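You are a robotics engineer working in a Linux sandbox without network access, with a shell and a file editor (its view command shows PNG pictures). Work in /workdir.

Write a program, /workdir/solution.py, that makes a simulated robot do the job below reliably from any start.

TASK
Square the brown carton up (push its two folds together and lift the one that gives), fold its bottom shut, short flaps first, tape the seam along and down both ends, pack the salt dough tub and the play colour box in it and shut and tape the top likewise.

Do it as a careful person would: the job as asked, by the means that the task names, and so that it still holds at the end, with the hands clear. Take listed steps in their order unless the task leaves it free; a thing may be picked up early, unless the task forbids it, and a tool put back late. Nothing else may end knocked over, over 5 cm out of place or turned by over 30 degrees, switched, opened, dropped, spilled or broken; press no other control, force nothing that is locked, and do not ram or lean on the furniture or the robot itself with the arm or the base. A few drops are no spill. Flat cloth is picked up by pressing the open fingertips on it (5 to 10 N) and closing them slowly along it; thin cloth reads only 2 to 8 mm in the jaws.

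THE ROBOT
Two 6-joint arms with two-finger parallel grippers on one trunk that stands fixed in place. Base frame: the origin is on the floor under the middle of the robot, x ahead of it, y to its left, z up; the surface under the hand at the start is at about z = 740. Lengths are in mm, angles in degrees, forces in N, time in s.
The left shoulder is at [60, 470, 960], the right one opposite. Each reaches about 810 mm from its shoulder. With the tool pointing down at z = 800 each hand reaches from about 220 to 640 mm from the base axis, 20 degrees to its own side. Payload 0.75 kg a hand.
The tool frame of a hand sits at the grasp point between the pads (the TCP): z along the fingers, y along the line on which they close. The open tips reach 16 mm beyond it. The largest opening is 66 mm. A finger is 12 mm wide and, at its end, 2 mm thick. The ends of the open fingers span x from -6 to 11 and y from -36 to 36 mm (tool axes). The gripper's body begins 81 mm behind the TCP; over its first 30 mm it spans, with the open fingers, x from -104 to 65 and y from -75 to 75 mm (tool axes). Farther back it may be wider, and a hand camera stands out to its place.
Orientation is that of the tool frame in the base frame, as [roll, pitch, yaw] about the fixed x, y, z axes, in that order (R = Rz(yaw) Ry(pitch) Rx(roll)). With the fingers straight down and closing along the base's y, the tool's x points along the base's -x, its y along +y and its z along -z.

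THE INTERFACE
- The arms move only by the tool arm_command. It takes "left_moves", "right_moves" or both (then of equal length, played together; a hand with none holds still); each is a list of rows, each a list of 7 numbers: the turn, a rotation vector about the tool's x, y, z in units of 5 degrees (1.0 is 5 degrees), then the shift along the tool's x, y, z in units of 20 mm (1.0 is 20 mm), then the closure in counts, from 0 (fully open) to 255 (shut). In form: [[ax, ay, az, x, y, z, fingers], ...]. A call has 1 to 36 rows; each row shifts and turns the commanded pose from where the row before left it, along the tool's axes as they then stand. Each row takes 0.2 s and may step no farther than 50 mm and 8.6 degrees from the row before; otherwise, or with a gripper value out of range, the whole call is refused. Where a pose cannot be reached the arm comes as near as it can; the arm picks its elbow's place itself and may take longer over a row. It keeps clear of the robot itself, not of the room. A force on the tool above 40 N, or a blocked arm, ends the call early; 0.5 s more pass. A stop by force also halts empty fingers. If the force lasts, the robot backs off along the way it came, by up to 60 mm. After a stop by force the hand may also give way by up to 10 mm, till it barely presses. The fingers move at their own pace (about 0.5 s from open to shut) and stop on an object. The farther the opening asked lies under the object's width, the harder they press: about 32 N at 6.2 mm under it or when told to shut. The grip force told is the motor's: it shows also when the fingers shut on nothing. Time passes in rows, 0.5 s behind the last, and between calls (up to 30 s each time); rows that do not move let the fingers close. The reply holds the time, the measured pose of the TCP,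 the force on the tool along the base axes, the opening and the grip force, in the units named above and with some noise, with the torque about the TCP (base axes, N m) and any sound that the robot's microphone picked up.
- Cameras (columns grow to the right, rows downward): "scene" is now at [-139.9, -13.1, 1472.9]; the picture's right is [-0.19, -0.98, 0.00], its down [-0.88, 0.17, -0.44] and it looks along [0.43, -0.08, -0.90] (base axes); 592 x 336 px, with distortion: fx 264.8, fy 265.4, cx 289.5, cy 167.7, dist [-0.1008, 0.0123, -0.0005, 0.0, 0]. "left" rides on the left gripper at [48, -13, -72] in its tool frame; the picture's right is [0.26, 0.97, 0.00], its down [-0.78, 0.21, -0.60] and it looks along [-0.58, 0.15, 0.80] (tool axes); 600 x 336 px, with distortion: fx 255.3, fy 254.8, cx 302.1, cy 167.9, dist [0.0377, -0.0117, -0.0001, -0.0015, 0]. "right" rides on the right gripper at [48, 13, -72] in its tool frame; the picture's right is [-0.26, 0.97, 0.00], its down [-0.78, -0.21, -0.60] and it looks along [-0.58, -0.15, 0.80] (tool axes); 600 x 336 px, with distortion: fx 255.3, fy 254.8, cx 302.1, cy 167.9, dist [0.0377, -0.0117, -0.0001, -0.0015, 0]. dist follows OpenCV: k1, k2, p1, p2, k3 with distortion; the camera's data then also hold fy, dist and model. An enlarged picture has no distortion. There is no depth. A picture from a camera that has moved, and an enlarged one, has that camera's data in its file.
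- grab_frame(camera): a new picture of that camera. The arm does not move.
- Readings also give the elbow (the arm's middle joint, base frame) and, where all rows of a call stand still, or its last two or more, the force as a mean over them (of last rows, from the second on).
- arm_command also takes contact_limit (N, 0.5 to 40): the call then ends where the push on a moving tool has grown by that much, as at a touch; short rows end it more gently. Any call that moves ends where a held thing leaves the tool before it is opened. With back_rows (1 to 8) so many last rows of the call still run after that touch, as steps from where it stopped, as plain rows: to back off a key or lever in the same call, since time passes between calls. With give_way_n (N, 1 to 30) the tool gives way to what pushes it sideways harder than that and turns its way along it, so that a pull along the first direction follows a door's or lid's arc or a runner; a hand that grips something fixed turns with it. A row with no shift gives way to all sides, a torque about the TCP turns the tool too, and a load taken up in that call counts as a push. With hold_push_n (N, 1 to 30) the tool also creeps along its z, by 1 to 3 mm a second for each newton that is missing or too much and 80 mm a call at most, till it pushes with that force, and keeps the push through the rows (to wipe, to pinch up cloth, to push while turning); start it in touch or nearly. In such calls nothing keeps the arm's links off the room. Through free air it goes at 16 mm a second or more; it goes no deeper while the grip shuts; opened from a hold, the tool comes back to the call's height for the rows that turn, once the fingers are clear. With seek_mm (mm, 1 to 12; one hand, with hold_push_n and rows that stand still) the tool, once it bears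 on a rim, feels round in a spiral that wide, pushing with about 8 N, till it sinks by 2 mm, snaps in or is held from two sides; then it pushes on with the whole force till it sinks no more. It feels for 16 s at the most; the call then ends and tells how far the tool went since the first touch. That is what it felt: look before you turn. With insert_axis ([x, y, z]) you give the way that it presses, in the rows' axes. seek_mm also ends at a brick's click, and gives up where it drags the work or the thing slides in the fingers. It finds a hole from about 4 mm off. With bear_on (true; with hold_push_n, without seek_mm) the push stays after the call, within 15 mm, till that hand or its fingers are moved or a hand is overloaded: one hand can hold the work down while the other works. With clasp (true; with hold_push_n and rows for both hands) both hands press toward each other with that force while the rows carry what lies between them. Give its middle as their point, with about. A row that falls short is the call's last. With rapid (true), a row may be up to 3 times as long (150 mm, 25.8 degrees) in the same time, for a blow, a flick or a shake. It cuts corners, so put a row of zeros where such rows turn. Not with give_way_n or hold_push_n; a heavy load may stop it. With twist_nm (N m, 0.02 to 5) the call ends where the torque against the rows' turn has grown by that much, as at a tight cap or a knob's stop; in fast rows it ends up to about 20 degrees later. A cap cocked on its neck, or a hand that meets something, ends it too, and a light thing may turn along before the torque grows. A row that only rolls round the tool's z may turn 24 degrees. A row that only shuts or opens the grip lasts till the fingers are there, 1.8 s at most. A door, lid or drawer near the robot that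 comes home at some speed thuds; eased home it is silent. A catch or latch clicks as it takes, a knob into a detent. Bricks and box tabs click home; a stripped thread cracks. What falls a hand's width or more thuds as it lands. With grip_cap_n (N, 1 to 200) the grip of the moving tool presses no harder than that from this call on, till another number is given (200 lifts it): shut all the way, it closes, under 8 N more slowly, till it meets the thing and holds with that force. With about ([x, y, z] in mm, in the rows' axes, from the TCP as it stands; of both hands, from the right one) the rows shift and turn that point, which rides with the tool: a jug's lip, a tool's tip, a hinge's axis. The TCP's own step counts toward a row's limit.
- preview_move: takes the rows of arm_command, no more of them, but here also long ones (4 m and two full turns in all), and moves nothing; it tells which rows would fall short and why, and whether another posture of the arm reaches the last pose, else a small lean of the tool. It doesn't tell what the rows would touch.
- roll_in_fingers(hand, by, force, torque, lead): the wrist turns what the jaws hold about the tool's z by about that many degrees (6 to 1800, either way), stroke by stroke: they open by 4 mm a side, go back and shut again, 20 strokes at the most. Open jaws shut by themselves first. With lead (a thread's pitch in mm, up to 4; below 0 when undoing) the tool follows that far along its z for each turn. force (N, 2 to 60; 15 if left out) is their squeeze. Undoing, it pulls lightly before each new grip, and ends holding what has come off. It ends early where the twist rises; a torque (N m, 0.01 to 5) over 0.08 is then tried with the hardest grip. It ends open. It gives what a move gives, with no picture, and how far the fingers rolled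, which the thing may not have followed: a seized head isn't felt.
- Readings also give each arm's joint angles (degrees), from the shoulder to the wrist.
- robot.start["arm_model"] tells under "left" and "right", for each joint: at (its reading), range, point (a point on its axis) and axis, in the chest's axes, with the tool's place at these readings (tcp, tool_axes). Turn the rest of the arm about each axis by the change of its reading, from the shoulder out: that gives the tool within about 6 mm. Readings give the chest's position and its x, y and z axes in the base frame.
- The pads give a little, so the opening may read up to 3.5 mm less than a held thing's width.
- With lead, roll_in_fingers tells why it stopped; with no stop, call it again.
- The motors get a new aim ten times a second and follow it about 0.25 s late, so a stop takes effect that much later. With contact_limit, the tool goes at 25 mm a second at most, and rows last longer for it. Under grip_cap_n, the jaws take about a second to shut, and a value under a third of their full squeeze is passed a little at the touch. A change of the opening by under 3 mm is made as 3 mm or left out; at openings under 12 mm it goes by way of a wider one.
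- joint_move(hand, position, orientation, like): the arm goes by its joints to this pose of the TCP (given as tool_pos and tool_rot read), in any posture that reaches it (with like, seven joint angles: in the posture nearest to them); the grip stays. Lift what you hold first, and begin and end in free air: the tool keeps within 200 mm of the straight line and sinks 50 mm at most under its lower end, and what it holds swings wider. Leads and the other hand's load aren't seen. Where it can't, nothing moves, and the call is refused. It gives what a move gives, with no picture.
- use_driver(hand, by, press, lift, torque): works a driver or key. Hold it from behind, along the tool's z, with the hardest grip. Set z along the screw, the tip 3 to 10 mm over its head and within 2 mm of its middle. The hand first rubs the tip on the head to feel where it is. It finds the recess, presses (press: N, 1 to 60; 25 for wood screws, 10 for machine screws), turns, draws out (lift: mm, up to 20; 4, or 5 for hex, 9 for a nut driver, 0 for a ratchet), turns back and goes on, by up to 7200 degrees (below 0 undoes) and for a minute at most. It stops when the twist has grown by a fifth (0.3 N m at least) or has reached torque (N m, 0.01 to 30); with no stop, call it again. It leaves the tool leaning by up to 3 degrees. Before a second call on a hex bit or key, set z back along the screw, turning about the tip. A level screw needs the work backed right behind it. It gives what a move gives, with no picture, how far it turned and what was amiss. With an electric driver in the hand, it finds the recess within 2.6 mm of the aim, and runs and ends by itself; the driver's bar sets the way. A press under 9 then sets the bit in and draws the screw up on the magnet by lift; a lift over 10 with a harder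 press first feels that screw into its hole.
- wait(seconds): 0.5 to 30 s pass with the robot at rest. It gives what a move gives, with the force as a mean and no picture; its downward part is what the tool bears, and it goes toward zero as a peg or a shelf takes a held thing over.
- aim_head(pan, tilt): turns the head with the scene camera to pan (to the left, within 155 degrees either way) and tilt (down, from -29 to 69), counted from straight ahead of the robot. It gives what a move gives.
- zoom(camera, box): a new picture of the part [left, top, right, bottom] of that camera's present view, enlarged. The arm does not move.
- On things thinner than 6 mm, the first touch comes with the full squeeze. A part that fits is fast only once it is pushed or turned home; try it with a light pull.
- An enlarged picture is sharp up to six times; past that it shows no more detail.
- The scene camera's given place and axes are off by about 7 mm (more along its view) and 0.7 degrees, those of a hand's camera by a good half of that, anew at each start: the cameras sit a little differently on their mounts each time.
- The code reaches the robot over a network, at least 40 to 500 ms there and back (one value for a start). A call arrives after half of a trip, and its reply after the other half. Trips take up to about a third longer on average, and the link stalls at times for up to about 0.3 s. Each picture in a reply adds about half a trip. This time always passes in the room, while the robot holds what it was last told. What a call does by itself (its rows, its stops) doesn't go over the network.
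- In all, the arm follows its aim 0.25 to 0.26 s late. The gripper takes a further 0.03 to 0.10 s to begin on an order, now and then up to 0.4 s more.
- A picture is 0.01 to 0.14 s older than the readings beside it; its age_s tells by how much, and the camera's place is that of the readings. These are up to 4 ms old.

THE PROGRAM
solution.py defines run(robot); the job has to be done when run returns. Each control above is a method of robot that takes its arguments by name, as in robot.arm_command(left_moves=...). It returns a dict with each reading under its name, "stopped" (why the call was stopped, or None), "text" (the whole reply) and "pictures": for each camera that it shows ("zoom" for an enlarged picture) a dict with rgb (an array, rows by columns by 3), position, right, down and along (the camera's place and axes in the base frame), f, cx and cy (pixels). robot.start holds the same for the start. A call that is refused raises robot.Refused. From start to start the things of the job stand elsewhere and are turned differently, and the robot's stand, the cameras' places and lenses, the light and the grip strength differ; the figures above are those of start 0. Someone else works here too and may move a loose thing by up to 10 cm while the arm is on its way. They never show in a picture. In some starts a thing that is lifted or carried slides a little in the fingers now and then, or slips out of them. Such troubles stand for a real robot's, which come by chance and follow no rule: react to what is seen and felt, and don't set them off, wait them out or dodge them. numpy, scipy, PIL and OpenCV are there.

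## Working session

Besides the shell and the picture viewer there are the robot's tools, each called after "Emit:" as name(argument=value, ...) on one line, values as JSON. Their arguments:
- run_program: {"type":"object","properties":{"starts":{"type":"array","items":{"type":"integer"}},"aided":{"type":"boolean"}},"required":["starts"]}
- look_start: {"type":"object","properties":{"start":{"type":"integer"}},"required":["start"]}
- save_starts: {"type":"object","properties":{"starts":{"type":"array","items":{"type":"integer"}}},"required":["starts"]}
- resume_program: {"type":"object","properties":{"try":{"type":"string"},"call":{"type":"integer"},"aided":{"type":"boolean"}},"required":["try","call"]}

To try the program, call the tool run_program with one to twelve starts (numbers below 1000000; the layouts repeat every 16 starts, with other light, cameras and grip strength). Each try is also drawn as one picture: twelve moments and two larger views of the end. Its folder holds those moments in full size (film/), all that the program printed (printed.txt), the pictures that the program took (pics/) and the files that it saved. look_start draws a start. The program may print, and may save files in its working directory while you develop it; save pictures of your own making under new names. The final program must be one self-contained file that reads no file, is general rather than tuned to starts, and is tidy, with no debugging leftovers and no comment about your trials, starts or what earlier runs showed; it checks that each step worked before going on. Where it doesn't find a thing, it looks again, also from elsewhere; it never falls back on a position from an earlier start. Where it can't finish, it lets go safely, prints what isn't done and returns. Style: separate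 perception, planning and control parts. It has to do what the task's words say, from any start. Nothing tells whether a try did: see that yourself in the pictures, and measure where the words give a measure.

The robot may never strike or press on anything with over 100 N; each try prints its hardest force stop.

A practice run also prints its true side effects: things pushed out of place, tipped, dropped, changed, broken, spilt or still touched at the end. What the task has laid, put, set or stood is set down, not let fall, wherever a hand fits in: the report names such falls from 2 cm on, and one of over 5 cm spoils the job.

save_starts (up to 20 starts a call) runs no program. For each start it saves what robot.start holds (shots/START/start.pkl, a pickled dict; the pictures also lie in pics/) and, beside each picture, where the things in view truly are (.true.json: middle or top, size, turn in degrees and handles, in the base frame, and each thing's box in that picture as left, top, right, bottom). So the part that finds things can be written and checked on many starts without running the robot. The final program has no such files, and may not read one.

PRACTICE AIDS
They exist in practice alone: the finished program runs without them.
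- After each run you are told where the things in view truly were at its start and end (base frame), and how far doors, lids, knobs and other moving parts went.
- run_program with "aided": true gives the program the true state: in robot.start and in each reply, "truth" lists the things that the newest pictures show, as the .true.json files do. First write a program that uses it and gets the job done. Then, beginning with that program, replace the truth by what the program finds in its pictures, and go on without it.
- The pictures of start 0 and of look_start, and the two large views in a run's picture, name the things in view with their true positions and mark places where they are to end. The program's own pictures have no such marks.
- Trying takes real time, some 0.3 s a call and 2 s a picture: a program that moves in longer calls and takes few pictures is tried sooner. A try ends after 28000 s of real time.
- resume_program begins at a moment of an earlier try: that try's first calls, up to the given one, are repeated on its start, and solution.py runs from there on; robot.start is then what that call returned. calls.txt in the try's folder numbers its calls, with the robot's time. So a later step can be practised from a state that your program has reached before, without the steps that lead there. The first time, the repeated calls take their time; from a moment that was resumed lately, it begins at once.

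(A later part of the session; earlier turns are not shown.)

```bash
cd /workdir && cat src/e_sight.py src/d_things.py
```

```text
# ======================================================================== perception: colours and outlines

# Colours as tints against the table's.
PALETTE = {'table': (0, 0), 'grey': (0.13, -0.08), 'card': (0.36, -0.47), 'roll': (0.56, -0.92),
           'yellow': (0.22, -0.98), 'red': (1.2, -0.25), 'glossy red': (0.75, -0.1), 'purple': (0.52, 0.57),
           'blue': (-0.63, 0.55)}
# Parts of the table that fill one enlarged picture each.
ZONES = {'left': block((220, -100, TABLE), (700, 480, TABLE)), 'middle': block((180, -440, TABLE), (740, 220, TABLE)),
         'right': block((220, -760, TABLE), (720, -180, TABLE))}
BEHIND = block((480, -340, TABLE), (800, 120, TABLE + 60))
UNDER_GUN = block((180, -700, TABLE), (850, 200, TABLE + 100))


def tint(rgb):
    """Red and blue against green, and brightness, all as logarithms."""
    light = np.log(np.asarray(rgb, np.float32) + 4)
    return np.stack([light[..., 0] - light[..., 1], light[..., 2] - light[..., 1], light.max(-1)], -1)


def tints(view, table):
    """The tint of each pixel against that of the table."""
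    return tint(cv2.GaussianBlur(view.rgb.astype(np.float32), (0, 0), 0.9)) - table


def table_tint(views):
    """The tint of the table top, which is the bluest of what fills much of it."""
    grid = np.stack(np.meshgrid(np.arange(290, 500, 6), np.arange(-450, 450, 6), TABLE), -1).reshape(-1, 3)
    samples = []
    for view in views:
        pixels = view.project(grid).round().astype(int)
        pixels = pixels[(pixels >= 0).all(1) & (pixels < view.size).all(1)]
        samples.append(tint(cv2.blur(view.rgb, (3, 3))[pixels[:, 1], pixels[:, 0]]))
    samples = np.vstack(samples)
    samples = samples[samples[:, 2] > np.percentile(samples[:, 2], 90) - 0.45]
    blueness = samples[:, 1] - samples[:, 0]
    return np.median(samples[blueness > np.percentile(blueness, 85) - 0.1], axis=0)


class Evidence:
    """For each pixel of a view, how far it speaks for (1) or against (-1) a thing of some colours being there."""

    def __init__(self, view, table, colours, neutral=()):
        seen = tints(view, table)
        distance = {name: np.hypot(seen[..., 0] - u, seen[..., 1] - v) for name, (u, v) in PALETTE.items()}
        nearest = lambda names: np.min([distance[name] for name in names], axis=0)
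        own, other = nearest(colours), nearest([name for name in PALETTE if name not in colours])
        self.view, self.weights = view, np.clip(2 * (other - own) / (other + own), -1, 1)
        self.weights[(seen[..., 2] < -0.55) & (nearest(('grey', 'table')) < np.minimum(own, 0.25))] = 0
        if neutral:
            self.weights[nearest(neutral) <= np.minimum(own, other)] = 0

    def outline(self, solids, cover=()):
        """The weights round the solids' outline, and a mask of the outline, less what other solids cover."""
        corners = [self.view.project(solid) for solid in (*solids, *cover)]
        low = np.clip(np.floor(np.vstack(corners).min(0)), 0, self.view.size - 1).astype(int)
        high = np.clip(np.ceil(np.vstack(corners).max(0)), 0, self.view.size - 1).astype(int) + 1
        window = self.weights[low[1]:high[1], low[0]:high[0]]
        mask = np.zeros(window.shape, np.uint8)
        for i, points in enumerate(corners):
            hull = cv2.convexHull(np.clip((points - low) * 16, -1e5, 1e5).round().astype(np.int32))
            cv2.fillConvexPoly(mask, hull, int(i < len(solids)), cv2.LINE_8, 4)
        return window, mask.view(bool)

    def score(self, solids, cover=()):
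        window, mask = self.outline(solids, cover)
        return float(window[mask].sum())

    def share(self, solids, cover=()):
        """The shares of the solids' outline that speak for and against them."""
        window, mask = self.outline(solids, cover)
        inside = window[mask] if mask.any() else np.zeros(1)
        return float((inside > 0.2).mean()), float((inside < -0.2).mean())

    def fill_print(self, size, near=None):
        """Take no notice of specks of other colours, up to this size in mm."""
        point = self.view.at_height(self.view.size / 2, TABLE)[0] if near is None else near
        distance = (point - self.view.pose.p) @ self.view.pose.R[:, 2]
        width = 2 * int(size * self.view.focal[0] / np.clip(distance, 90, 1000) / 2) + 3
        self.weights = cv2.morphologyEx(self.weights, cv2.MORPH_CLOSE,
                                        cv2.getStructuringElement(cv2.MORPH_ELLIPSE, (width, width)))

    def overrule(self, solids, weight):
        window, mask = self.outline(solids)
        window[mask] = weight

    def discount(self, backdrop):
        """Take no notice of the colour where an earlier view from the same place showed it already."""
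        mapping = backdrop.view.matrix() @ backdrop.view.pose.R.T @ self.view.pose.R @ np.linalg.inv(self.view.matrix())
        before = cv2.warpPerspective(cv2.dilate(backdrop.weights, np.ones((3, 3))), mapping, self.weights.shape[::-1],
                                     flags=cv2.WARP_INVERSE_MAP | cv2.INTER_LINEAR, borderValue=-1)
        self.weights[(before > -0.2) & (self.weights > 0)] = 0

    def blobs(self, z, least_area):
        """Where the patches of the colour lie, if they are at height z and as large as that (in mm2)."""
        count, _, stats, centres = cv2.connectedComponentsWithStats((self.weights > 0.3).astype(np.uint8))
        places = self.view.at_height(centres[1:], z) if count > 1 else np.zeros((0, 3))
        pixel = np.linalg.norm(places - self.view.pose.p, axis=1) / self.view.focal[0]
        return places[stats[1:, cv2.CC_STAT_AREA] * pixel ** 2 > least_area]


def best_fit(score, starts, steps, rounds=2):
    """The values near the best of the starts that score the highest."""
    values, steps = np.array(max(starts, key=score), float), np.asarray(steps, float)
    for size in 0.4 ** np.arange(rounds):
        simplex = np.vstack([np.zeros(len(steps)), np.eye(len(steps))]) * size
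        values = values + steps * minimize(
            lambda change: -score(values + steps * change), simplex[0], method='Nelder-Mead',
            options=dict(initial_simplex=simplex - size / 3, xatol=0.02, fatol=1e9, adaptive=len(steps) > 3)).x
    return values


def locate(thing, view, table, near=None):
    """The likeliest place of a thing on the table in one view, and whether it truly shows there."""
    evidence = Evidence(view, table, thing.colours)
    if thing.printed:
        evidence.fill_print(22, near and near(0, 0, BOX_SIZE[2]))
    count = 3 if thing.symmetry else 2
    marks = lambda values: placed(upright(*values), thing.marks)
    if near is None:
        starts = [(*(place - about_z(yaw) @ thing.anchor)[:2], yaw)[:count]
                  for place in evidence.blobs(TABLE + thing.anchor[2], 800) if 150 < place[0] < 750
                  for yaw in (np.arange(-0.5, 0.5, 1 / 24) * thing.symmetry if thing.symmetry else [0])]
    else:
        starts = [(*near.p[:2], heading(near))[:count]]
    if not starts:
        return None, False
    values = best_fit(lambda values: evidence.score(marks(values)), starts, [12, 12, 8][:count], rounds=3)
    shown, against = evidence.share(marks(values))
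    return upright(*values), shown > 0.45 and against < 0.22


def held_gun(view, table, tool, hold):
    """The tool's pose in the frame of the gun that it holds, starting from a guess; None if no gun shows there."""
    red, whole = Evidence(view, table, RED), Evidence(view, table, [*RED, 'roll', 'card'])
    changed = lambda values: hold.turned(values[0] * Y, GUN_HANDLE) + values[1] * X
    parts = lambda values, solids: placed(tool * changed(values).inverse(), solids)
    score = lambda values: red.score(parts(values, GUN_RED)) + whole.score(parts(values, GUN_RED + GUN_ROLL + GUN_TAPE))
    values = best_fit(score, list(product(range(-20, 21, 5), range(-45, 16, 10))), (6, 10), 3)
    shown, against = whole.share(parts(values, GUN_ROLL + GUN_TAPE))
    return changed(values) if shown > 0.6 and against < 0.15 else None


def fallen_gun(view, table):
    """The gun's likeliest pose in one view, whichever way up it rests, and whether it truly shows there."""
    red, whole = Evidence(view, table, RED), Evidence(view, table, [*RED, 'roll'], ['card'])

    def parts(gun):
        side = gun.inverse()(view.pose.p)[2]
        return (placed(gun, GUN_RED if side > GUN_MIDDLE else GUN_RED[:1]), placed(gun, GUN_RED + GUN_ROLL + GUN_TAPE),
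                placed(gun, GUN_PLATE if side < -GUN_MIDDLE else []))

    def score(gun):
        handle, body, plate = parts(gun)
        return red.score(handle, plate) + whole.score(body, plate)

    fits = []
    for rest in GUN_RESTS:
        anchor = rest(GUN_RED[0].mean(0))
        starts = [(*(place - about_z(yaw) @ anchor)[:2], yaw) for place in red.blobs(TABLE + anchor[2], 500)
                  if 100 < place[0] < 850 and place[1] < 200 for yaw in range(0, 360, 15)]
        if starts:
            best = best_fit(lambda values: score(upright(*values) * rest), starts, (15, 15, 8), 3)
            fits.append(upright(*best) * rest)
    gun = max(fits, key=score, default=None)
    if gun is None:
        return None, False
    handle, body, plate = parts(gun)
    return gun, red.share(handle, plate)[0] > 0.3 and whole.share(body, plate)[1] < 0.25


def lid_place(view, table, carton):
    """The shut carton's place, made exact across its length by its seam, or the tape on that, and its long edges."""
    seen = np.dstack([tints(view, table), Evidence(view, table, ['card', 'roll']).weights])
    along, edge = np.arange(-94, 95, 3.0), HALF_SIZE[1]

    def score(place):
        def line(across):
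            points = np.stack(np.broadcast_arrays(along, across, LID - 1), -1) @ place.R.T + place.p
            return cv2.remap(seen, view.project(points)[None].astype(np.float32), None, cv2.INTER_LINEAR)[0]
        beside = np.minimum(line(-3), line(3))
        steps = [(2 * (beside - line(0))[:, 2], beside), ((line(edge - 3) - line(edge + 2))[:, 2], line(edge - 3)),
                 ((line(3 - edge) - line(-2 - edge))[:, 3] / 5, line(3 - edge))]
        steps += [((line(21.5 * side) - line(26.5 * side))[:, :2] @ (0.5, -1), line(26.5 * side)) for side in (-1, 1)]
        return sum(np.clip(step, 0, 0.4) @ (card[:, 3] > 0) for step, card in steps)
    changes = product(np.arange(-12, 12.1, 1), np.arange(-7, 7.1, 0.5))
    return max((carton * upright(0, across, yaw, 0) for across, yaw in changes), key=score)


class TableMap:
    """Where things other than the job's own stand on the table, where its near edge is and where the leaflets begin."""

    CELL, CORNER, SHAPE = 4.0, vec(100, -760), (175, 350)

    def __init__(self, views, table, own_solids):
        grid = np.moveaxis(np.indices(self.SHAPE), 0, -1) * self.CELL + self.CORNER
        taken = np.ones(self.SHAPE, np.uint8)
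        for view in views:
            seen = tints(view, table)
            own = np.zeros(seen.shape[:2], np.uint8)
            for solid in own_solids:
                cv2.fillConvexPoly(own, cv2.convexHull(view.project(solid).round().astype(np.int32)), 1)
            bare = (np.hypot(seen[..., 0], seen[..., 1]) < 0.075) & (seen[..., 2] > -0.85)
            bare |= cv2.dilate(own, np.ones((13, 13), np.uint8)) > 0
            pixels = view.project(np.dstack([grid, np.full(self.SHAPE, TABLE)])).round().astype(int)
            shown = (pixels >= 0).all(-1) & (pixels < view.size).all(-1)
            taken[shown] = ~bare[pixels[shown, 1], pixels[shown, 0]]
        taken = cv2.morphologyEx(taken, cv2.MORPH_OPEN, np.ones((3, 3), np.uint8))
        x, y = grid[:, 0, 0], grid[0, :, 1]
        self.edge = float(np.percentile(x[np.argmin(taken[:, abs(y) < 300], axis=0)], 70))
        taken[x < self.edge + 16] = 0
        boards = cv2.morphologyEx(cv2.morphologyEx(taken, cv2.MORPH_CLOSE, np.ones((5, 5), np.uint8)), cv2.MORPH_OPEN,
                                  np.ones((20, 40), np.uint8)) * (x[:, None] > 440)
        self.taken, self.back_line = taken, np.where(boards.any(0), x[np.argmax(boards, axis=0)], x[-1])

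    def cells(self, points):
        index = np.round((np.asarray(points)[..., :2] - self.CORNER) / self.CELL).astype(int)
        return np.clip(index, 0, np.array(self.SHAPE) - 1)

    def back(self, low, high):
        """The nearest x at which a leaflet begins between two values of y."""
        first, last = self.cells([(0, low), (0, high)])[:, 1]
        return float(self.back_line[first:last + 1].min())


# ======================================================================== perception: looking

def tape_contrast(view, table, carton, places):
    """The least difference in tint between the carton's middle and its two sides, at places (along, height)."""
    seen = cv2.blur(tints(view, table), (7, 7))[..., :2]

    def tint_at(*point):
        column, row = np.clip(view.project(carton(*point)), 0, view.size - 1).astype(int)
        return seen[row, column]
    return min(np.linalg.norm(tint_at(along, 0, height) - tint_at(along, across, height))
               for along, height in places for across in (-48, 48))


class Eyes:
    """Takes pictures and finds the job's things in them."""

    def __init__(self, rig):
        self.rig, self.calibration, self.tints = rig, Calibration(), {}
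        self.overview = self.backdrop = None

    def shot(self, camera, box=None):
        """The camera's name, its picture as the robot tells it, and the told joint angles of its arm."""
        if box is None:
            picture = self.rig.call('grab_frame', camera=camera)['pictures'][camera]
        else:
            picture = self.rig.call('zoom', camera=camera, box=[int(v) for v in box])['pictures']['zoom']
        arm = self.rig.arms.get(camera)
        return camera, View(picture), arm and arm.measured_joints() - arm.zero

    def corrected(self, shot):
        camera, view, q = shot
        view = copy(view)
        view.pose = self.calibration.camera(camera, view.pose, q)
        return view

    def calibrate(self, shots):
        """Learn the joints' zeros, the cameras' places and the colour of the light. False if too little was seen."""
        sightings = self.calibration.fit(shots)
        for camera in ('scene', *HANDS):
            chosen = [i for i, shot in enumerate(shots) if shot[0] == camera]
            if sightings[chosen].sum() < 100:
                return False
            self.tints[camera] = table_tint([self.corrected(shots[i]) for i in chosen])
        self.overview = self.view('scene')
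        return True

    def view(self, camera):
        return self.corrected(self.shot(camera))

    def zoom(self, solids, margin=12):
        """An enlarged view from the head that takes in these solids."""
        pixels, size = self.overview.project(np.vstack(solids)), self.overview.size
        scale = np.clip(((np.ptp(pixels, axis=0) + 2 * margin) / size).max(), 1 / 6, 1)
        low = np.clip((pixels.min(0) + pixels.max(0) - size * scale) / 2, 0, size * (1 - scale))
        return self.corrected(self.shot('scene', [*low, *(low + size * scale)]))

    def find(self, thing, camera='scene', near=None):
        """Where a thing stands on the table; None if this camera does not show it."""
        table = self.tints[camera]
        if camera != 'scene':
            place, shows = locate(thing, self.view(camera), table, near)
            return place if shows else None
        for zone in [None] * (near is not None) + sorted(ZONES, key=lambda name: name != thing.zone):
            place = locate(thing, self.zoom([ZONES[zone]], 0), table)[0] if zone else near
            if place is not None:
                place, shows = locate(thing, self.zoom(placed(place, thing.body)), table, place)
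                if shows:
                    return place
        return None

    def fit(self, shape, starts, steps, colours=('card',), neutral=()):
        """The values of a shape that fit the head's view the best; None if the shape does not show."""
        view = self.zoom([solid for start in starts for solid in shape(*start)], 22)
        evidence = Evidence(view, self.tints['scene'], colours, neutral)
        evidence.discount(self.backdrop)
        values = best_fit(lambda values: evidence.score(shape(*values)), starts, steps, rounds=3)
        shown, against = evidence.share(shape(*values))
        return values if shown > 0.45 and against < 0.12 else None

    def tube(self, near):
        """The place of the lying carton and the angle that its walls are raised by."""
        shape = lambda x, y, yaw, angle: placed(upright(x, y, yaw), lying_tube(np.clip(angle, 0, 135)))
        starts = [(near.p[0], near.p[1] + dy, heading(near), angle)
                  for dy in range(-60, 61, 20) for angle in range(2, 120, 11)]
        values = self.fit(shape, starts, (12, 12, 6, 10))
        return (None, None) if values is None else (upright(*values[:3]), np.clip(values[3], 0, 135))

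    def carton(self, near, upper, lower):
        """The place of the standing carton's middle, with its upper and lower flaps at these angles."""
        place = lambda x, y, yaw: upright(x, y, yaw, TABLE + (LID if lower == SHUT_END else RIM))
        shape = lambda x, y, yaw, skew: placed(place(x, y, yaw), carton_parts(upper, lower, np.clip(skew, -14, 14)))
        starts = [(near.p[0] + dx, near.p[1] + dy, heading(near) + yaw, 0)
                  for dx, dy, yaw in product((-25, 0, 25), (-25, 0, 25), range(-90, 90, 15))]
        values = self.fit(shape, starts, (12, 12, 6, 4), ('card', 'roll'), ('yellow', 'purple'))
        return None if values is None else place(*values[:2], 112 + wrap(values[2] - 112, 180))

    def shut_carton(self, near, lower):
        """The place of the standing carton whose upper end is shut; the place given, if that does not show."""
        carton = self.carton(near, SHUT_END, lower) or near
        view = self.zoom(placed(carton, [block(HALF_SIZE * (-1, -1, 1), HALF_SIZE)]), 16)
        return lid_place(view, self.tints['scene'], carton)

    def seam_taped(self, carton):
        """Whether tape shows all along the seam on top."""
        view = self.zoom(placed(carton, [block(HALF_SIZE * (-1, -1, 0), HALF_SIZE)]))
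        return tape_contrast(view, self.tints['scene'], carton, [(along, LID) for along in range(-80, 81, 20)]) > 0.15

    def end_taped(self, carton, hand):
        """Whether tape shows down the end that this hand is looking at."""
        places = [(SIDE[hand] * HALF_SIZE[0], height) for height in (16, 26, 36)]
        return tape_contrast(self.view(hand), self.tints[hand], carton, places) > 0.055

    def inside(self, thing, carton):
        """Whether the tub or the box shows within the open carton."""
        mouth = placed(carton, [block((-LENGTH / 2, -WIDTH / 2, RIM), (LENGTH / 2, WIDTH / 2, RIM))])
        return Evidence(self.zoom(mouth), self.tints['scene'], thing.colours).share(mouth)[0] > 0.012

    def gun_hold(self, tool, guess):
        """The pose of the tool in the frame of the gun that hangs from it."""
        view = self.zoom(placed(tool * guess.inverse(), GUN_RED + GUN_TAPE), 22)
        return held_gun(view, self.tints['scene'], tool, guess)

    def fallen_gun(self):
        """The pose of the gun, whichever way up it rests; None if the head does not see it."""
        gun = fallen_gun(self.zoom([UNDER_GUN], 0), self.tints['scene'])[0]
        if gun is None:
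            return None
        gun, shows = fallen_gun(self.zoom(placed(gun, GUN_RED + GUN_TAPE), 30), self.tints['scene'])
        return gun if shows else None

    def note_backdrop(self, table_map):
        """Remember where the leaflets behind the work are printed in the carton's colour."""
        self.backdrop = Evidence(self.zoom([BEHIND], 0), self.tints['scene'], ['card'])
        self.backdrop.overrule([block((0, -900, TABLE), (table_map.back(-250, 0) + 4, 900, TABLE))], -1)

    def table_map(self, places):
        own = [solid for thing, place in places.items() for solid in placed(place, thing.body)]
        views = [self.view('scene')] + [self.zoom([ZONES[zone]], 0) for zone in ('middle', 'left')]
        return TableMap(views, self.tints['scene'], own)


# ======================================================================== the things' shapes

TABLE = 740.0
LENGTH, WIDTH, HEIGHT, FLAP, BOARD = 200.0, 140.0, 96.0, 70.0, 3.5
FLAT = 2.0  # the angle of the side walls when the carton lies flat
LONG_CREASE, SHORT_CREASE = 380.0, 260.0  # the moments that fold the flaps, in N mm
TUB_RADIUS, TUB_HEIGHT, BOX_SIZE = 28.0, 63.0, vec(95, 45, 50)


def block(low, high):
    return np.array([[x, y, z] for x in (low[0], high[0]) for y in (low[1], high[1]) for z in (low[2], high[2])], float)


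def cylinder(x, y, radius, low, high):
    return np.array([[x + radius * cosd(a), y + radius * sind(a), z] for a in range(0, 360, 15) for z in (low, high)])


def placed(pose, solids):
    return [solid @ pose.R.T + pose.p for solid in solids]


def upright(x, y, yaw=0.0, z=TABLE):
    return Pose((x, y, z), about_z(yaw))


def heading(pose):
    return np.degrees(np.arctan2(pose.R[1, 0], pose.R[0, 0]))


def close_to(one, other, distance, angle):
    return np.linalg.norm((one.p - other.p)[:2]) < distance and abs(wrap(heading(one) - heading(other))) < angle


class Thing:
    """A thing that lies on the table: its body, and the coloured parts that it is known by."""

    def __init__(self, name, body, colours, marks, anchor, symmetry, zone, printed=False):
        self.name, self.body, self.colours, self.marks = name, body, colours, marks or body
        self.anchor, self.symmetry, self.zone, self.printed = vec(*anchor), symmetry, zone, printed


TUB = Thing('salt dough tub', [cylinder(0, 0, TUB_RADIUS, 0, TUB_HEIGHT)], ['purple'],
            [cylinder(0, 0, TUB_RADIUS, TUB_HEIGHT - 9, TUB_HEIGHT)], (0, 0, 60), None, 'left')
BOX = Thing('play colour box', [block(BOX_SIZE * (-0.5, -0.5, 0), BOX_SIZE * (0.5, 0.5, 1))], ['yellow'],
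            None, (0, 0, 28), 180, 'left', printed=True)
FLAT_CARTON = Thing('brown carton', [block((-118, -240, 3), (118, 100, 9))], ['card'], None, (0, -70, 6), 180, 'middle')

# The tape gun, about its middle: x from the handle to the roller, z away from the side plate that it lies on.
GUN_MIDDLE, GUN_WEIGHT, RED = 29.0, 4.5, ['red', 'glossy red']
ROLLER, ROLLER_RADIUS = vec(141.5, -50.5, 0), 12.0
GUN_HANDLE, GUN_TOE, GUN_CENTRE = vec(-50, -18, -5), vec(150, -18, -29), vec(15, -5, -3)
GUN_RED = [block((-154, -28, -16), (-31, -8, 16)), cylinder(35, 10, 35.5, 25, 28)]
GUN_ROLL = [cylinder(35, 10, 52, -24, 26)]
GUN_TAPE = [np.vstack([cylinder(*ROLLER[:2], ROLLER_RADIUS, -24, 24), [(80, 35, -24), (80, 35, 24)]])]
GUN_NOSE = [block((80, -63, -29), (154, -26, 25))]
GUN = Thing('tape gun', placed(Pose(GUN_MIDDLE * Z), GUN_RED + GUN_ROLL + GUN_NOSE), RED,
            placed(Pose(GUN_MIDDLE * Z), GUN_RED), (-93, -18, 33), 360, 'right')
FALLEN_GUN, GUN_TAIL = copy(GUN), vec(-115, -18, -5)
GUN_PLATE = [np.column_stack([[(-45, -35), (-45, 22), (60, 30), (154, -45), (141, -63)], np.full(5, -GUN_MIDDLE)])]
GUN_RESTS = [Pose(height * Z, about_y(-pitch) @ turn(roll * X)) for height, pitch, roll in (
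    (GUN_MIDDLE, 0, 0), (GUN_MIDDLE, 0, 180), (46, 7, 90), (51, 18, -90), (62, 0, -90), (76, -25, -90), (86, -48, -90))]


def lying_tube(angle):
    """The carton on its front wall, its side walls raised by angle, in the flat carton's frame."""
    up, out = vec(0, -cosd(angle), sind(angle)), vec(0, sind(angle), cosd(angle)) * BOARD
    left, right = vec(0, LENGTH / 2, BOARD), vec(0, -LENGTH / 2, BOARD)
    section = [left - BOARD * Z, left + out, right - BOARD * Z, right - out]
    section += [point + WIDTH * up for point in (left + BOARD * Z, left + out, right + BOARD * Z, right - out)]
    return [np.array([point + x * X for point in section for x in (-HEIGHT / 2 - FLAP, HEIGHT / 2 + FLAP)])]


# An end of the carton is told by the angles of its short and its long flaps.
OPEN_END, CREASED_END, SHUT_END = (0, 0), (25, 0), (90, 90)


def carton_parts(upper, lower, skew=0.0):
    """The standing carton's walls and flaps about its middle, x along its length; upper and lower are its ends."""
    parts = []
    for yaw in (0, 90, 180, 270):
        long = yaw % 180 > 0
        out, half, crease = (WIDTH / 2, LENGTH / 2, HEIGHT / 2 + 1) if long else (LENGTH / 2, WIDTH / 2, HEIGHT / 2 - 3)
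        side = [block((out, -half - 1, -crease), (out + BOARD, half + 1, crease))]
        for end, angles in ((1, upper), (-1, lower)):
            flap = block((0, 3 - half, 0), (BOARD, half - 3, FLAP)) @ about_y(-angles[long]).T
            side.append((flap + (out, 0, crease)) * (1, 1, end))
        parts += [part @ about_z(yaw).T for part in side]
    return [part + np.outer(part[:, 1], X) * sind(skew) for part in parts]


# Heights over the carton's middle: of a shut end, and of the edges of open flaps.
LID, RIM = HEIGHT / 2 + 3, HEIGHT / 2 + 1 + FLAP
HALF_SIZE = vec(LENGTH / 2 + BOARD, WIDTH / 2 + BOARD, LID)
```

```bash
cd /workdir && cat src/g_plan.py
```

```text
# ======================================================================== planning

PLATFORM_EDGE, PLATFORM_TOP = 176.0, 833.0
LEAFLET_SLOPE, CLUTTER_TOP = 0.51, TABLE + 78
HOVER, OVER_RIM = 85 * Z, (LID + RIM + 15) * Z
REST = {'left': at((330, 340, 990), DOWN), 'right': at((330, -400, 990), DOWN)}
# Joint angles of the right arm: out of the head's sight, and showing the table to the hand's camera from many sides.
ASIDE = vec(-25, -25, 110, 0, 90, -25)
VIEWPOINTS = np.array([[58, 36, 53, -15, 72, 104], [82, 14, 98, -47, 54, 130], [82, 27, 110, -108, 77, -96],
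                       [80, 2, 123, -72, 74, -7], [53, 31, 50, -18, 98, 13], [21, -12, 127, 55, 46, -30],
                       [25, 7, 133, 115, 46, -23], [33, 7, 125, 98, 25, -59]], float)


def posture(hand, q):
    """The tool's pose at joint angles given for the right arm, mirrored for the left."""
    return forward(hand, q * MIRROR[hand])[0]


def stance(yaw, tilt):
    """Fingers down, closing across the direction yaw, their tips ahead of the wrist along it by tilt."""
    return about_z(yaw) @ about_y(-tilt) @ DOWN


def first_good(options, ease, enough):
    """The first of the options whose ease is enough, else the easiest; and its ease."""
    scored = []
    for option in options:
        scored.append((option, ease(option)))
        if scored[-1][1] >= enough:
            break
    return max(scored, key=lambda entry: entry[1])


def hand_corners(opening):
    """The corners of the gripper's rail, of its two cameras and of the fingers' bulges, in the tool frame."""
    half = opening / 2 + 23
    return np.vstack([block((-28, -76, -100), (25, 76, -69)), block((-110, -25, -132), (-62, 25, -97)),
                      block((38, -25, -90), (62, 25, -68)), block((-18, -half, -29), (18, half, -20))])


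def footprint(solids):
    """Points all round the footprint of some solids, and within it."""
    hull = cv2.convexHull(np.vstack(solids)[:, :2].astype(np.float32))[:, 0].astype(float)
    rim = np.vstack([np.linspace(a, b, int(np.linalg.norm(b - a) / 12) + 1, endpoint=False)
                     for a, b in zip(hull, np.roll(hull, 1, axis=0))])
    return np.vstack([rim, 0.4 * rim[::2] + 0.6 * rim.mean(0)])


class Room:
    """The free space over the table, with some of the job's things, and perhaps the open carton, standing on it."""

    def __init__(self, table_map, places, carton=None):
        self.map, self.edge, self.carton = table_map, table_map.edge, carton
        solids = [solid for thing, place in places.items() for solid in placed(place, thing.body)]
        taken = table_map.taken.copy()
        for solid in solids + ([] if carton is None else placed(carton, [block(-HALF_SIZE, HALF_SIZE)])):
            cv2.fillConvexPoly(taken, cv2.convexHull(table_map.cells(solid)[:, ::-1].astype(np.int32)), 1)
        self.distance = table_map.CELL * (cv2.distanceTransform(1 - taken, cv2.DIST_L2, 5)
                                          - cv2.distanceTransform(taken, cv2.DIST_L2, 5))

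    def gap(self, points):
        """How far points on the table lie from what stands there."""
        cells = self.map.cells(points)
        return self.distance[cells[..., 0], cells[..., 1]]

    def clearance(self, points):
        """How near the nearest of these points in the air comes to the table, the platform, a leaflet or a thing."""
        x, _, z = points.T
        leaflet = self.map.back_line[self.map.cells(points)[:, 1]] + LEAFLET_SLOPE * (z - TABLE) - x
        gaps = [z - TABLE, np.maximum(x - PLATFORM_EDGE, z - PLATFORM_TOP), leaflet,
                np.maximum(self.gap(points), z - CLUTTER_TOP)]
        if self.carton is not None:
            beside = (abs((points - self.carton.p) @ self.carton.R) - HALF_SIZE)[:, :2].max(1)
            gaps.append(np.maximum(beside, z - TABLE - LID - RIM) - 8)
        return np.min(gaps)

    def ease(self, hand, poses, opening=66):
        """How comfortably a hand takes these poses; below zero it cannot."""
        margins = [25.0]
        for pose in poses:
            margins += [1.5 * (joint_margin(hand, pose) - 6), self.clearance(placed(pose, [hand_corners(opening)])[0])]
        return min(margins)


class Bite:
    """Where the fingertips take the tub or the box: how far ahead of its middle, how high, and at which tilt."""

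    def __init__(self, ahead, height, tilt):
        self.ahead, self.height, self.tilt = ahead, height, tilt

    def grip(self, place, yaw):
        return at(place.p + about_z(yaw) @ vec(self.ahead, 0, self.height), stance(yaw, self.tilt))

    def viewpoint(self, place, yaw):
        """The pose from which the hand's camera sees the thing before the grip."""
        pose = Bite(self.ahead, self.height, min(self.tilt, 35)).grip(place, yaw)
        return pose + HOVER + 30 * pose.R[:, 0]


PARKING = {TUB: [Bite(0, 42, tilt) for tilt in (0, 20, -20, 35, 50)],
           BOX: [Bite(ahead, max(27, 0.56 * tilt), tilt)
                 for ahead in (0, -28, 28) for tilt in (0, 20, -20, 35, 50, 65)]}
PACKING = {TUB: Bite(0, 44, 20), BOX: Bite(20, 34, 22)}


def best_grip(room, hand, thing, place, bites):
    """The ease, the bite and the yaw of the best grip of this hand on the tub or the box."""
    def merit(grip):
        ease, bite, yaw = grip
        twist = abs(inverse(hand, bite.grip(place, yaw))[5]) if ease > -20 else 180
        return ease - 0.2 * abs(bite.tilt) - 0.2 * abs(bite.ahead) - 0.03 * twist
    yaws = range(0, 360, 20) if thing is TUB else heading(place) + vec(0, 180)
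    return max(((room.ease(hand, [bite.grip(place, yaw) + lift for lift in (0 * Z, HOVER)]), bite, yaw)
                for bite in bites for yaw in yaws), key=merit)


def stowing(carton, thing):
    """The left hand's pose that sets the tub or the box on the carton's floor; it leans the tub clear of the flaps."""
    along, across, yaw, lean = (58, -20, 18, 16) if thing is TUB else (-10, -12, 0, 0)
    place, bite = carton * upright(along, across, yaw, 2 * BOARD - LID), PACKING[thing]
    return bite.grip(place, heading(place) - 90).turned(place.R @ Y * -lean, place(-TUB_RADIUS, 0, 0))


def packing_ease(room, thing, place):
    """How comfortably the left hand takes the tub or the box from a place and stows it in the room's open carton."""
    pose = stowing(room.carton, thing)
    reach = min(joint_margin('left', pose + lift) for lift in (0 * Z, OVER_RIM))
    return min(best_grip(room, 'left', thing, place, [PACKING[thing]])[0], 1.5 * (reach - 3))


class Stations:
    """Where the carton is squared up, where it is folded and taped, and where it is packed."""

    def __init__(self, room, gun):
        beside_gun = np.vstack(placed(gun, GUN.body))[:, 1].max() + 310
        y = np.clip(beside_gun, -80, 15)
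        self.squaring = upright(min(400, room.map.back(y - 240, y + 100) - 135), y)
        self.taping = upright(min(max(350, room.edge + 88), room.map.back(-250, 0) - 172), -115, 135)
        self.packing = upright(min(self.taping.p[0] - 5, room.map.back(-70, 130) - 168), 30, 90)

    def spare(self, points):
        """How far points on the table lie from where the carton and the hands will work."""
        x, y = np.moveaxis(points[..., :2] - self.squaring.p[:2], -1, 0)
        squaring = [y - 185, np.maximum(y - 255, abs(x) - 30), np.maximum(y - 215, np.maximum(-x, x - 110))]
        return np.minimum.reduce([*squaring, points[..., 1] - self.packing.p[1] - 120])


def parking_margin(room, stations, thing, place):
    outline = footprint(placed(place, thing.body))
    return min(room.gap(outline).min() - 8, stations.spare(outline).min(), outline[:, 0].min() - room.edge - 4)


def spots(room, stations, thing, place, midway=False):
    """Places to set a thing down, the best first: out of the way, or midway within both hands' reach."""
    grid = np.stack(np.meshgrid(np.arange(240, 560, 10.0), np.arange(-60, 370, 10.0)), -1).reshape(-1, 2)
    ranked = []
    for yaw in ([0] if thing is TUB else [0, 45, 90, 135]):
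        outline = grid[:, None] + footprint(placed(upright(0, 0, yaw), thing.body))
        margin = np.minimum(room.gap(outline).min(1) - 8, outline[..., 0].min(1) - room.edge - 4)
        if midway:
            merit = np.minimum(margin, 15) - 0.15 * np.hypot(grid[:, 0] - 300, 2 * grid[:, 1])
        else:
            merit = (np.minimum(np.minimum(margin, stations.spare(outline).min(1)), 20)
                     - 0.02 * np.linalg.norm(grid - place.p[:2], axis=1) - 0.04 * abs(grid[:, 0] - 350))
        ranked += [(merit[i], *grid[i], yaw) for i in np.flatnonzero(margin > 0)]
    return [upright(*entry[1:]) for entry in sorted(ranked, reverse=True)[:60]]


def carrying_height(room, thing, start, end):
    """Just off the table where the way is free, else over all that stands on it."""
    way = np.linspace(start.p, end.p, 30)
    reach = np.linalg.norm(footprint(thing.body), axis=1).max()
    return 18.0 if room.gap(way).min() > reach + 12 else CLUTTER_TOP - TABLE + 10


def sliding_route(room, start, goal):
    """Poses of the flat carton on its way to a goal, each nudged clear of what stands near."""
    centre = FLAT_CARTON.anchor * (1, 1, 0)
    turning = wrap(heading(goal) - heading(start))
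    count = int(max(np.linalg.norm(goal(centre) - start(centre)) / 25, abs(turning) / 6)) + 2
    nudges = np.array([(dx, dy, 0) for dx, dy in product(range(-60, 61, 6), repeat=2)], float)
    route, last = [], np.zeros(3)
    for share in np.arange(1, count + 1) / count:
        pose = at(start(centre) + (goal(centre) - start(centre)) * share, start.R @ about_z(turning * share), centre)
        gaps = room.gap(footprint(placed(pose, FLAT_CARTON.body)) + nudges[:, None, :2]).min(1)
        detours = np.linalg.norm(nudges, axis=1) + np.linalg.norm(nudges - last, axis=1)
        last = nudges[np.argmax(np.minimum(gaps, 14) - 0.1 * detours)]
        route.append(pose + last)
    return route + [goal]


def sliding_grips(room, route):
    """Poses on the flat carton, in its frame, that serve along a whole route: for both hands, or the right one."""
    def best(hand, y, yaws):
        def ease(grip):
            return room.ease(hand, [pose * grip + lift for pose in route[::2] + route[-1:] for lift in (0 * Z, 50 * Z)])
        grip = max((at((0, y, 9), stance(yaw, tilt)) for yaw in yaws for tilt in (0, 15, 28, 40)),
                   key=lambda grip: ease(grip) - 20 * grip.R[2, 2])
        return grip if ease(grip) > 0 else None
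    both = {'left': best('left', 50, range(-105, -10, 15)), 'right': best('right', -190, range(15, 110, 15))}
    if all(both.values()):
        return both
    alone = best('right', -70, range(-20, 100, 15))
    if alone is None:
        raise Failed('the flat carton lies out of reach')
    return {'right': alone}


# The stages of pushing the folds together: the angle that the right fold is lifted to, and the force.
SQUEEZE = ((8, 6), (14, 6), (14, 10), (14, 14), (14, 18), (14, 22), (20, 19), (30, 13), (45, 8.5), (60, 7), (75, 6),
           (87, 5.5))


def raised(angle):
    """How the top of the lying carton has moved, in its frame, when the side walls stand at angle."""
    return WIDTH * vec(0, -cosd(angle), sind(angle))


def fold_prop(place, y, z, angle):
    """The shut left hand at the lying carton's left fold, leaning away from walls that stand at angle."""
    return at(place(0, y, z), place.R @ turn((-np.interp(angle, (30, 75), (36, 45)), 0, 0)) @ DOWN)


def fold_lifter(place, angle, height, out, rise):
    """The open right hand with its outer fingertip at the right fold, which it meets at height while that lies flat."""
    below = BOARD + raised(FLAT)[2] - height + np.interp(angle, (15, 45, 75), (0, 3, 5))
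    point = vec(0, -LENGTH / 2 - 1 - 2.5 * sind(angle) - out, BOARD - below + rise) + raised(angle)
    return at(place(point), place.R @ turn((12, 0, 0)) @ stance(0, np.interp(angle, (30, 80), (0, 20))), OUTER)


def top_presser(place, angle, rise):
    """The open right hand with its inner fingertip on top of the lying carton."""
    yaw, lean, pitch = (np.interp(angle, (87, 100, 125), values) for values in ((0, 0, 30), (3, -6, -6), (20, 25, 35)))
    R = place.R @ about_z(yaw) @ turn((lean, 0, 0)) @ stance(0, pitch)
    return at(place(vec(-6, -38, 2 * BOARD + rise) + raised(angle)), R, INNER)


def flap_pinch():
    """The right hand's pose on the long flap at -y of the standing carton, in the carton's frame."""
    return at((-15, -WIDTH / 2 - BOARD / 2, HEIGHT / 2 + 39), about_y(-25) @ DOWN)


def as_standing(place):
    """The frame that the squared, lying carton has when it stands, its end toward the robot being the upper one."""
    return place * Pose((0, 0, WIDTH / 2 + BOARD), np.column_stack([Y, -Z, -X]))


def raising_route(place, goal):
    """Poses of the carton as it is turned up about its far edge and drawn in toward a goal."""
    lying, edge = as_standing(place), place(RIM, 0, 0)
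    route = [lying.turned(place.R @ Y * angle, edge) + place.R @ vec(-back, -0.9 * angle, 3 + 0.1 * angle)
             for angle, back in ((15, 30), (30, 77), (50, 150), (70, 192), (90, 235))]
    return route + [goal + 12 * Z]


def leaning(carton, along, across, closing):
    """Fingers down, the wrist leaning toward the carton's +x by along and +y by across; closing is in its axes."""
    return carton.R @ frame(-vec(np.tan(np.radians(along)), np.tan(np.radians(across)), 1), closing)


def short_flap(side, angle, reach, across):
    """Where a fingertip bears on the short flap at the carton's +x or -x end, and the way that it pushes."""
    normal = vec(side * cosd(angle), 0, sind(angle))
    hinge = vec(side * LENGTH / 2, across, HEIGHT / 2 - 3)
    return hinge + reach * vec(-side * sind(angle), 0, cosd(angle)) + (4.2 + 0.8 * cosd(angle)) * normal, -normal


def short_flap_pinch(carton, side, angle, reach):
    """A hand astride the short flap at the carton's +x or -x end, its fingertips that far from the crease."""
    R = about_y(-side * angle) @ frame(-Z, X)
    return carton * at(vec(side * (LENGTH + BOARD) / 2, 0, HEIGHT / 2 - 3) - reach * R[:, 2], R)


def dragging_hand(carton, station):
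    """The hand and the end to draw the open carton by: if it can be reached the near end, where the weight lies."""
    places = carton, upright(*station.p[:2], heading(station), carton.p[2])
    margin = min(joint_margin('left', short_flap_pinch(place, 1, 0, reach)) for place in places for reach in (40, 80))
    return ('left', 1) if margin > 2 else ('right', -1)


def long_flap(side, angle, reach, along):
    """Where a fingertip bears on the long flap at the carton's +y or -y side, and the way that it pushes."""
    normal = vec(0, side * cosd(angle), sind(angle))
    hinge = vec(along, side * WIDTH / 2, HEIGHT / 2 + 1)
    return hinge + reach * vec(0, -side * sind(angle), cosd(angle)) + 5.5 * normal, -normal


def flap_holder(carton, angle, reach):
    """The open left hand with its outer finger on the long flap at -y; at 90, its inner one is on the other flap."""
    return at(carton(long_flap(-1, angle, reach, 66)[0]), leaning(carton, 30, 0, -Y), INNER * (0, 1, 1))


# How far the gun hangs down from the fingers, where it is turned in the air, and where its roller meets an end wall.
GUN_HANG, GUN_TURNING, WALL = 43, vec(400, -420, 950), HALF_SIZE[0] + ROLLER_RADIUS


def gun_grip(place, zero):
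    """The right hand's pose on the lying gun's handle, as square to it as the wrist's range allows."""
    poses = [at(place(GUN_HANDLE + GUN_MIDDLE * Z), place.R @ about_z(180 + off) @ DOWN)
             for off in sorted(range(-16, 17), key=abs)]
    for pose in poses:
        joints = [inverse('right', pose + lift) for lift in (0 * Z, HOVER)]
        if all(q is not None and abs(q[5] - zero[5]) < JOINT_HIGH[5] - 3 and abs(q[5]) < 178 for q in joints):
            return pose
    raise Failed('the tape gun lies out of reach')


def gun_hold(hang):
    """The tool's pose in the gun's frame when the gun hangs down from the fingers by this angle."""
    return at(GUN_HANDLE, about_y(-hang) @ about_z(180) @ DOWN)


def gun_raised(grip, angle, held=GUN_HANDLE):
    """The hand's pose when it has raised the gun's handle by angle, the gun's toe staying on the table."""
    lying = grip * gun_hold(0).inverse()
    return at(lying.turned(lying.R @ Y * angle, lying(GUN_TOE))(held), grip.R)


def gun_shown(carton):
    """The hand's pose that shows the hanging gun to the head, turned the way that it will tape."""
    return at(GUN_TURNING, about_z(heading(carton) - 90) @ DOWN)


def gun_lifted(grip):
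    """The hand's pose at the place where the gun is turned, its wrist rolled as it is at the grip."""
    bearing = lambda point: np.degrees(np.arctan2(*(point - SHOULDER['right'])[1::-1]))
    return at(GUN_TURNING, about_z(bearing(GUN_TURNING) - bearing(grip.p)) @ grip.R)


def gun_turning(start, end):
    """Poses between two with the fingers down, the wrist turning the way round that its range allows."""
    first, last = (inverse('right', pose) for pose in (start, end))
    return [at(start(TIP) + (end(TIP) - start(TIP)) * share, forward('right', first + (last - first) * share)[0].R)
            for share in np.linspace(0, 1, 7)[1:]]


def under(gun):
    """The place on the table of a gun that lies on its side plate with its handle where this one's is."""
    tail = gun(GUN_TAIL)
    return at((*tail[:2], TABLE), about_z(heading(gun)), GUN_TAIL * (1, 1, 0))


def toppling(room, gun, home):
    """The shut right hand's poses that tip the gun over from its edge: onto its side plate if there is room.

    The finger rises as it pushes, or its friction would hold the gun down."""
    def path(side, yaw, tilt):
        way, roll = side * gun.R[:, 2], gun(GUN_ROLL[0].mean(0))
        return [at(roll + out * way + rise * Z, stance(heading(gun) + yaw, tilt))
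                for out, rise in ((-55, 150), (-55, 14), (-35, 14), (45, 58))]

    def merit(choice):
        side, _, tilt = choice
        fallen = upright(*(gun.p + side * 55 * gun.R[:, 2])[:2], heading(gun))
        space = min(room.gap(footprint(placed(fallen, GUN.body))).min() + 20, fallen.p[1] - home.p[1] + 70)
        return min(room.ease('right', path(*choice), 0), space, 12) - 3 * side - 0.03 * abs(tilt)
    return path(*max(product((-1, 1), range(0, 360, 30), (0, 20, 40)), key=merit))


def upended(place, angle):
    """Where the end of the gun's handle is when the gun has been swung up about its toe."""
    lying = place + GUN_MIDDLE * Z
    return lying.turned(lying.R @ Y * angle, lying(GUN_TOE))(GUN_TAIL)


def fetching(room, gun, home):
    """The hand's poses that upend a fallen gun by the end of its handle, and those that lay it down at home."""
    def paths(spin, tilt, skew):
        place, goal, last = under(gun), home * upright(0, 0, skew, 0), spin + 180 * (gun.R[2, 2] < 0)
        rising = [at(upended(place, angle), stance(heading(gun) + spin, tilt * (1 - angle / 90)))
                  for angle in range(0, 91, 15)]
        sinking = [at(upended(goal, angle), stance(heading(goal) + last, 0.55 * angle * cosd(last)))
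                   for angle in range(70, -1, -10)]
        return rising, sinking

    def merit(choice):
        rising, sinking = paths(*choice)
        ease = room.ease('right', [rising[0], rising[0] + HOVER] + sinking, 50)
        return min(ease, 12) - 0.05 * abs(choice[1]) - 0.05 * abs(choice[2])
    return paths(*max(product((0, 180), (0, 20, -20, 35, -35, 50, -50), (0, 35, -35)), key=merit))


def taping_gun(carton, along, height, lean):
    """The gun's pose with its roller over the seam, its handle leaning ahead by lean."""
    return at(carton(along, 0, height), carton.R @ about_y(lean) @ np.column_stack([-Z, -X, Y]), ROLLER)


def end_viewpoint(carton, hand):
    """The pose from which this hand's camera sees the carton's end on its side."""
    return at(carton(SIDE[hand] * (WALL + 50), 0, LID + 5), stance(heading(carton) + 90 * (1 + SIDE[hand]), 8))


def side_holder(carton):
    """The shut left hand on the long flap at -y, leaning out of the gun's way."""
    return at(carton(0, -52, LID + 3), leaning(carton, 26, -42, X))


WRIST = np.vstack([block((-35, -35, z), (35, 35, z + 25)) for z in (-240, -190, -140)])
BARE, SHALLOW = 30.0, 80.0  # how far from the walls' middle they are free of tape; the hands' tilt near the table


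class Clasp:
    """How both hands hold the carton by its end walls: the point midway, their tilt, roll, opening and force."""

    def __init__(self, middle, tilt=26.0, roll=0.0, opening=66.0, force=8.0):
        self.middle, self.tilt, self.roll, self.opening, self.force = middle, tilt, roll, opening, force

    def pose(self, hand, out=0.0):
        """The hand with its fingertips on its end wall, or that far out from it."""
        side = SIDE[hand]
        R = about_y(side * self.tilt) @ about_z(90 + side * (90 + self.roll)) @ DOWN
        tips = block((-3.5, -self.opening / 2 - 2, 0), (8.5, self.opening / 2 + 2, 0)) @ R.T
        innermost = (side * (tips - 2.5 * R[:, 0]))[:, 0].min()
        return self.middle * at(side * (HALF_SIZE[0] + out - innermost) * X, R, TIP + 2.5 * X)


def between(corners, step, spin):
    """Poses through some corners, no farther apart than a step and a spin."""
    poses = corners[:1]
    for one, other in zip(corners, corners[1:]):
        count = np.ceil(max(np.linalg.norm(other.p - one.p) / step, np.linalg.norm(rotvec(one.R.T @ other.R)) / spin))
        poses += [one.toward(other, share) for share in np.arange(1, count + 1) / max(count, 1)]
    return poses


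def shifting_route(carton, station):
    """Clasps that take the carton, standing on its head, to a station: moving only along its length, and turning."""
    corners = [carton + (4 - BARE) * Z]
    goal = Pose((*station.p[:2], corners[0].p[2]), station.R)
    aside = goal.inverse()(corners[0].p)[1]
    if abs(aside) > 12 and abs(wrap(heading(carton) - heading(goal))) < 20:
        corners.append(Pose(corners[0].p, about_z(100 if heading(goal) > 112 else 120)))
    crossing = sind(heading(corners[-1]) - heading(goal))
    if abs(crossing) > 0.25:
        corners.append(corners[-1] - corners[-1].R @ X * aside / crossing)
    corners += [Pose(corners[-1].p, goal.R), goal]
    return [Clasp(place) for place in between(corners, 25, 9)]


def flipping_route(carton, height):
    """Clasps that lift the carton off its head, turn it over about its long axis at a height, and set it down."""
    clasp = lambda z, tilt, roll: Clasp(Pose((*carton.p[:2], TABLE + z), carton.R), tilt, roll, opening=14, force=12)
    return ([clasp(RIM - BARE + rise, SHALLOW, 90) for rise in (0, 14)] + [clasp(height - 10, 86, 90)]
            + [clasp(height, 90, roll) for roll in np.linspace(90, 270, 7)]
            + [clasp(height - 15, 85, 270)] + [clasp(LID + BARE + rise, SHALLOW, 270) for rise in (18, 6, -3)])


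def flipping_ease(room, carton, height):
    """How far the hands stay from everything, and from their joints' limits, while they turn the carton over."""
    poses = [(hand, clasp.pose(hand, out))
             for clasp in flipping_route(carton, height) for hand in HANDS for out in (0, 25)]
    return min(min(room.ease(hand, [pose], 14), room.clearance(placed(pose, [WRIST])[0])) for hand, pose in poses)


def flipping_place(room, packing):
    """Where, and how high, the carton is best turned over: low, and near the packing station."""
    def merit(option):
        place, height = option
        return min(flipping_ease(room, place, height), 14) + 0.03 * place.p[1] - 0.05 * height
    return max(((packing - shift * Y, height) for shift in range(0, 161, 16) for height in (140, 170, 200)), key=merit)
```

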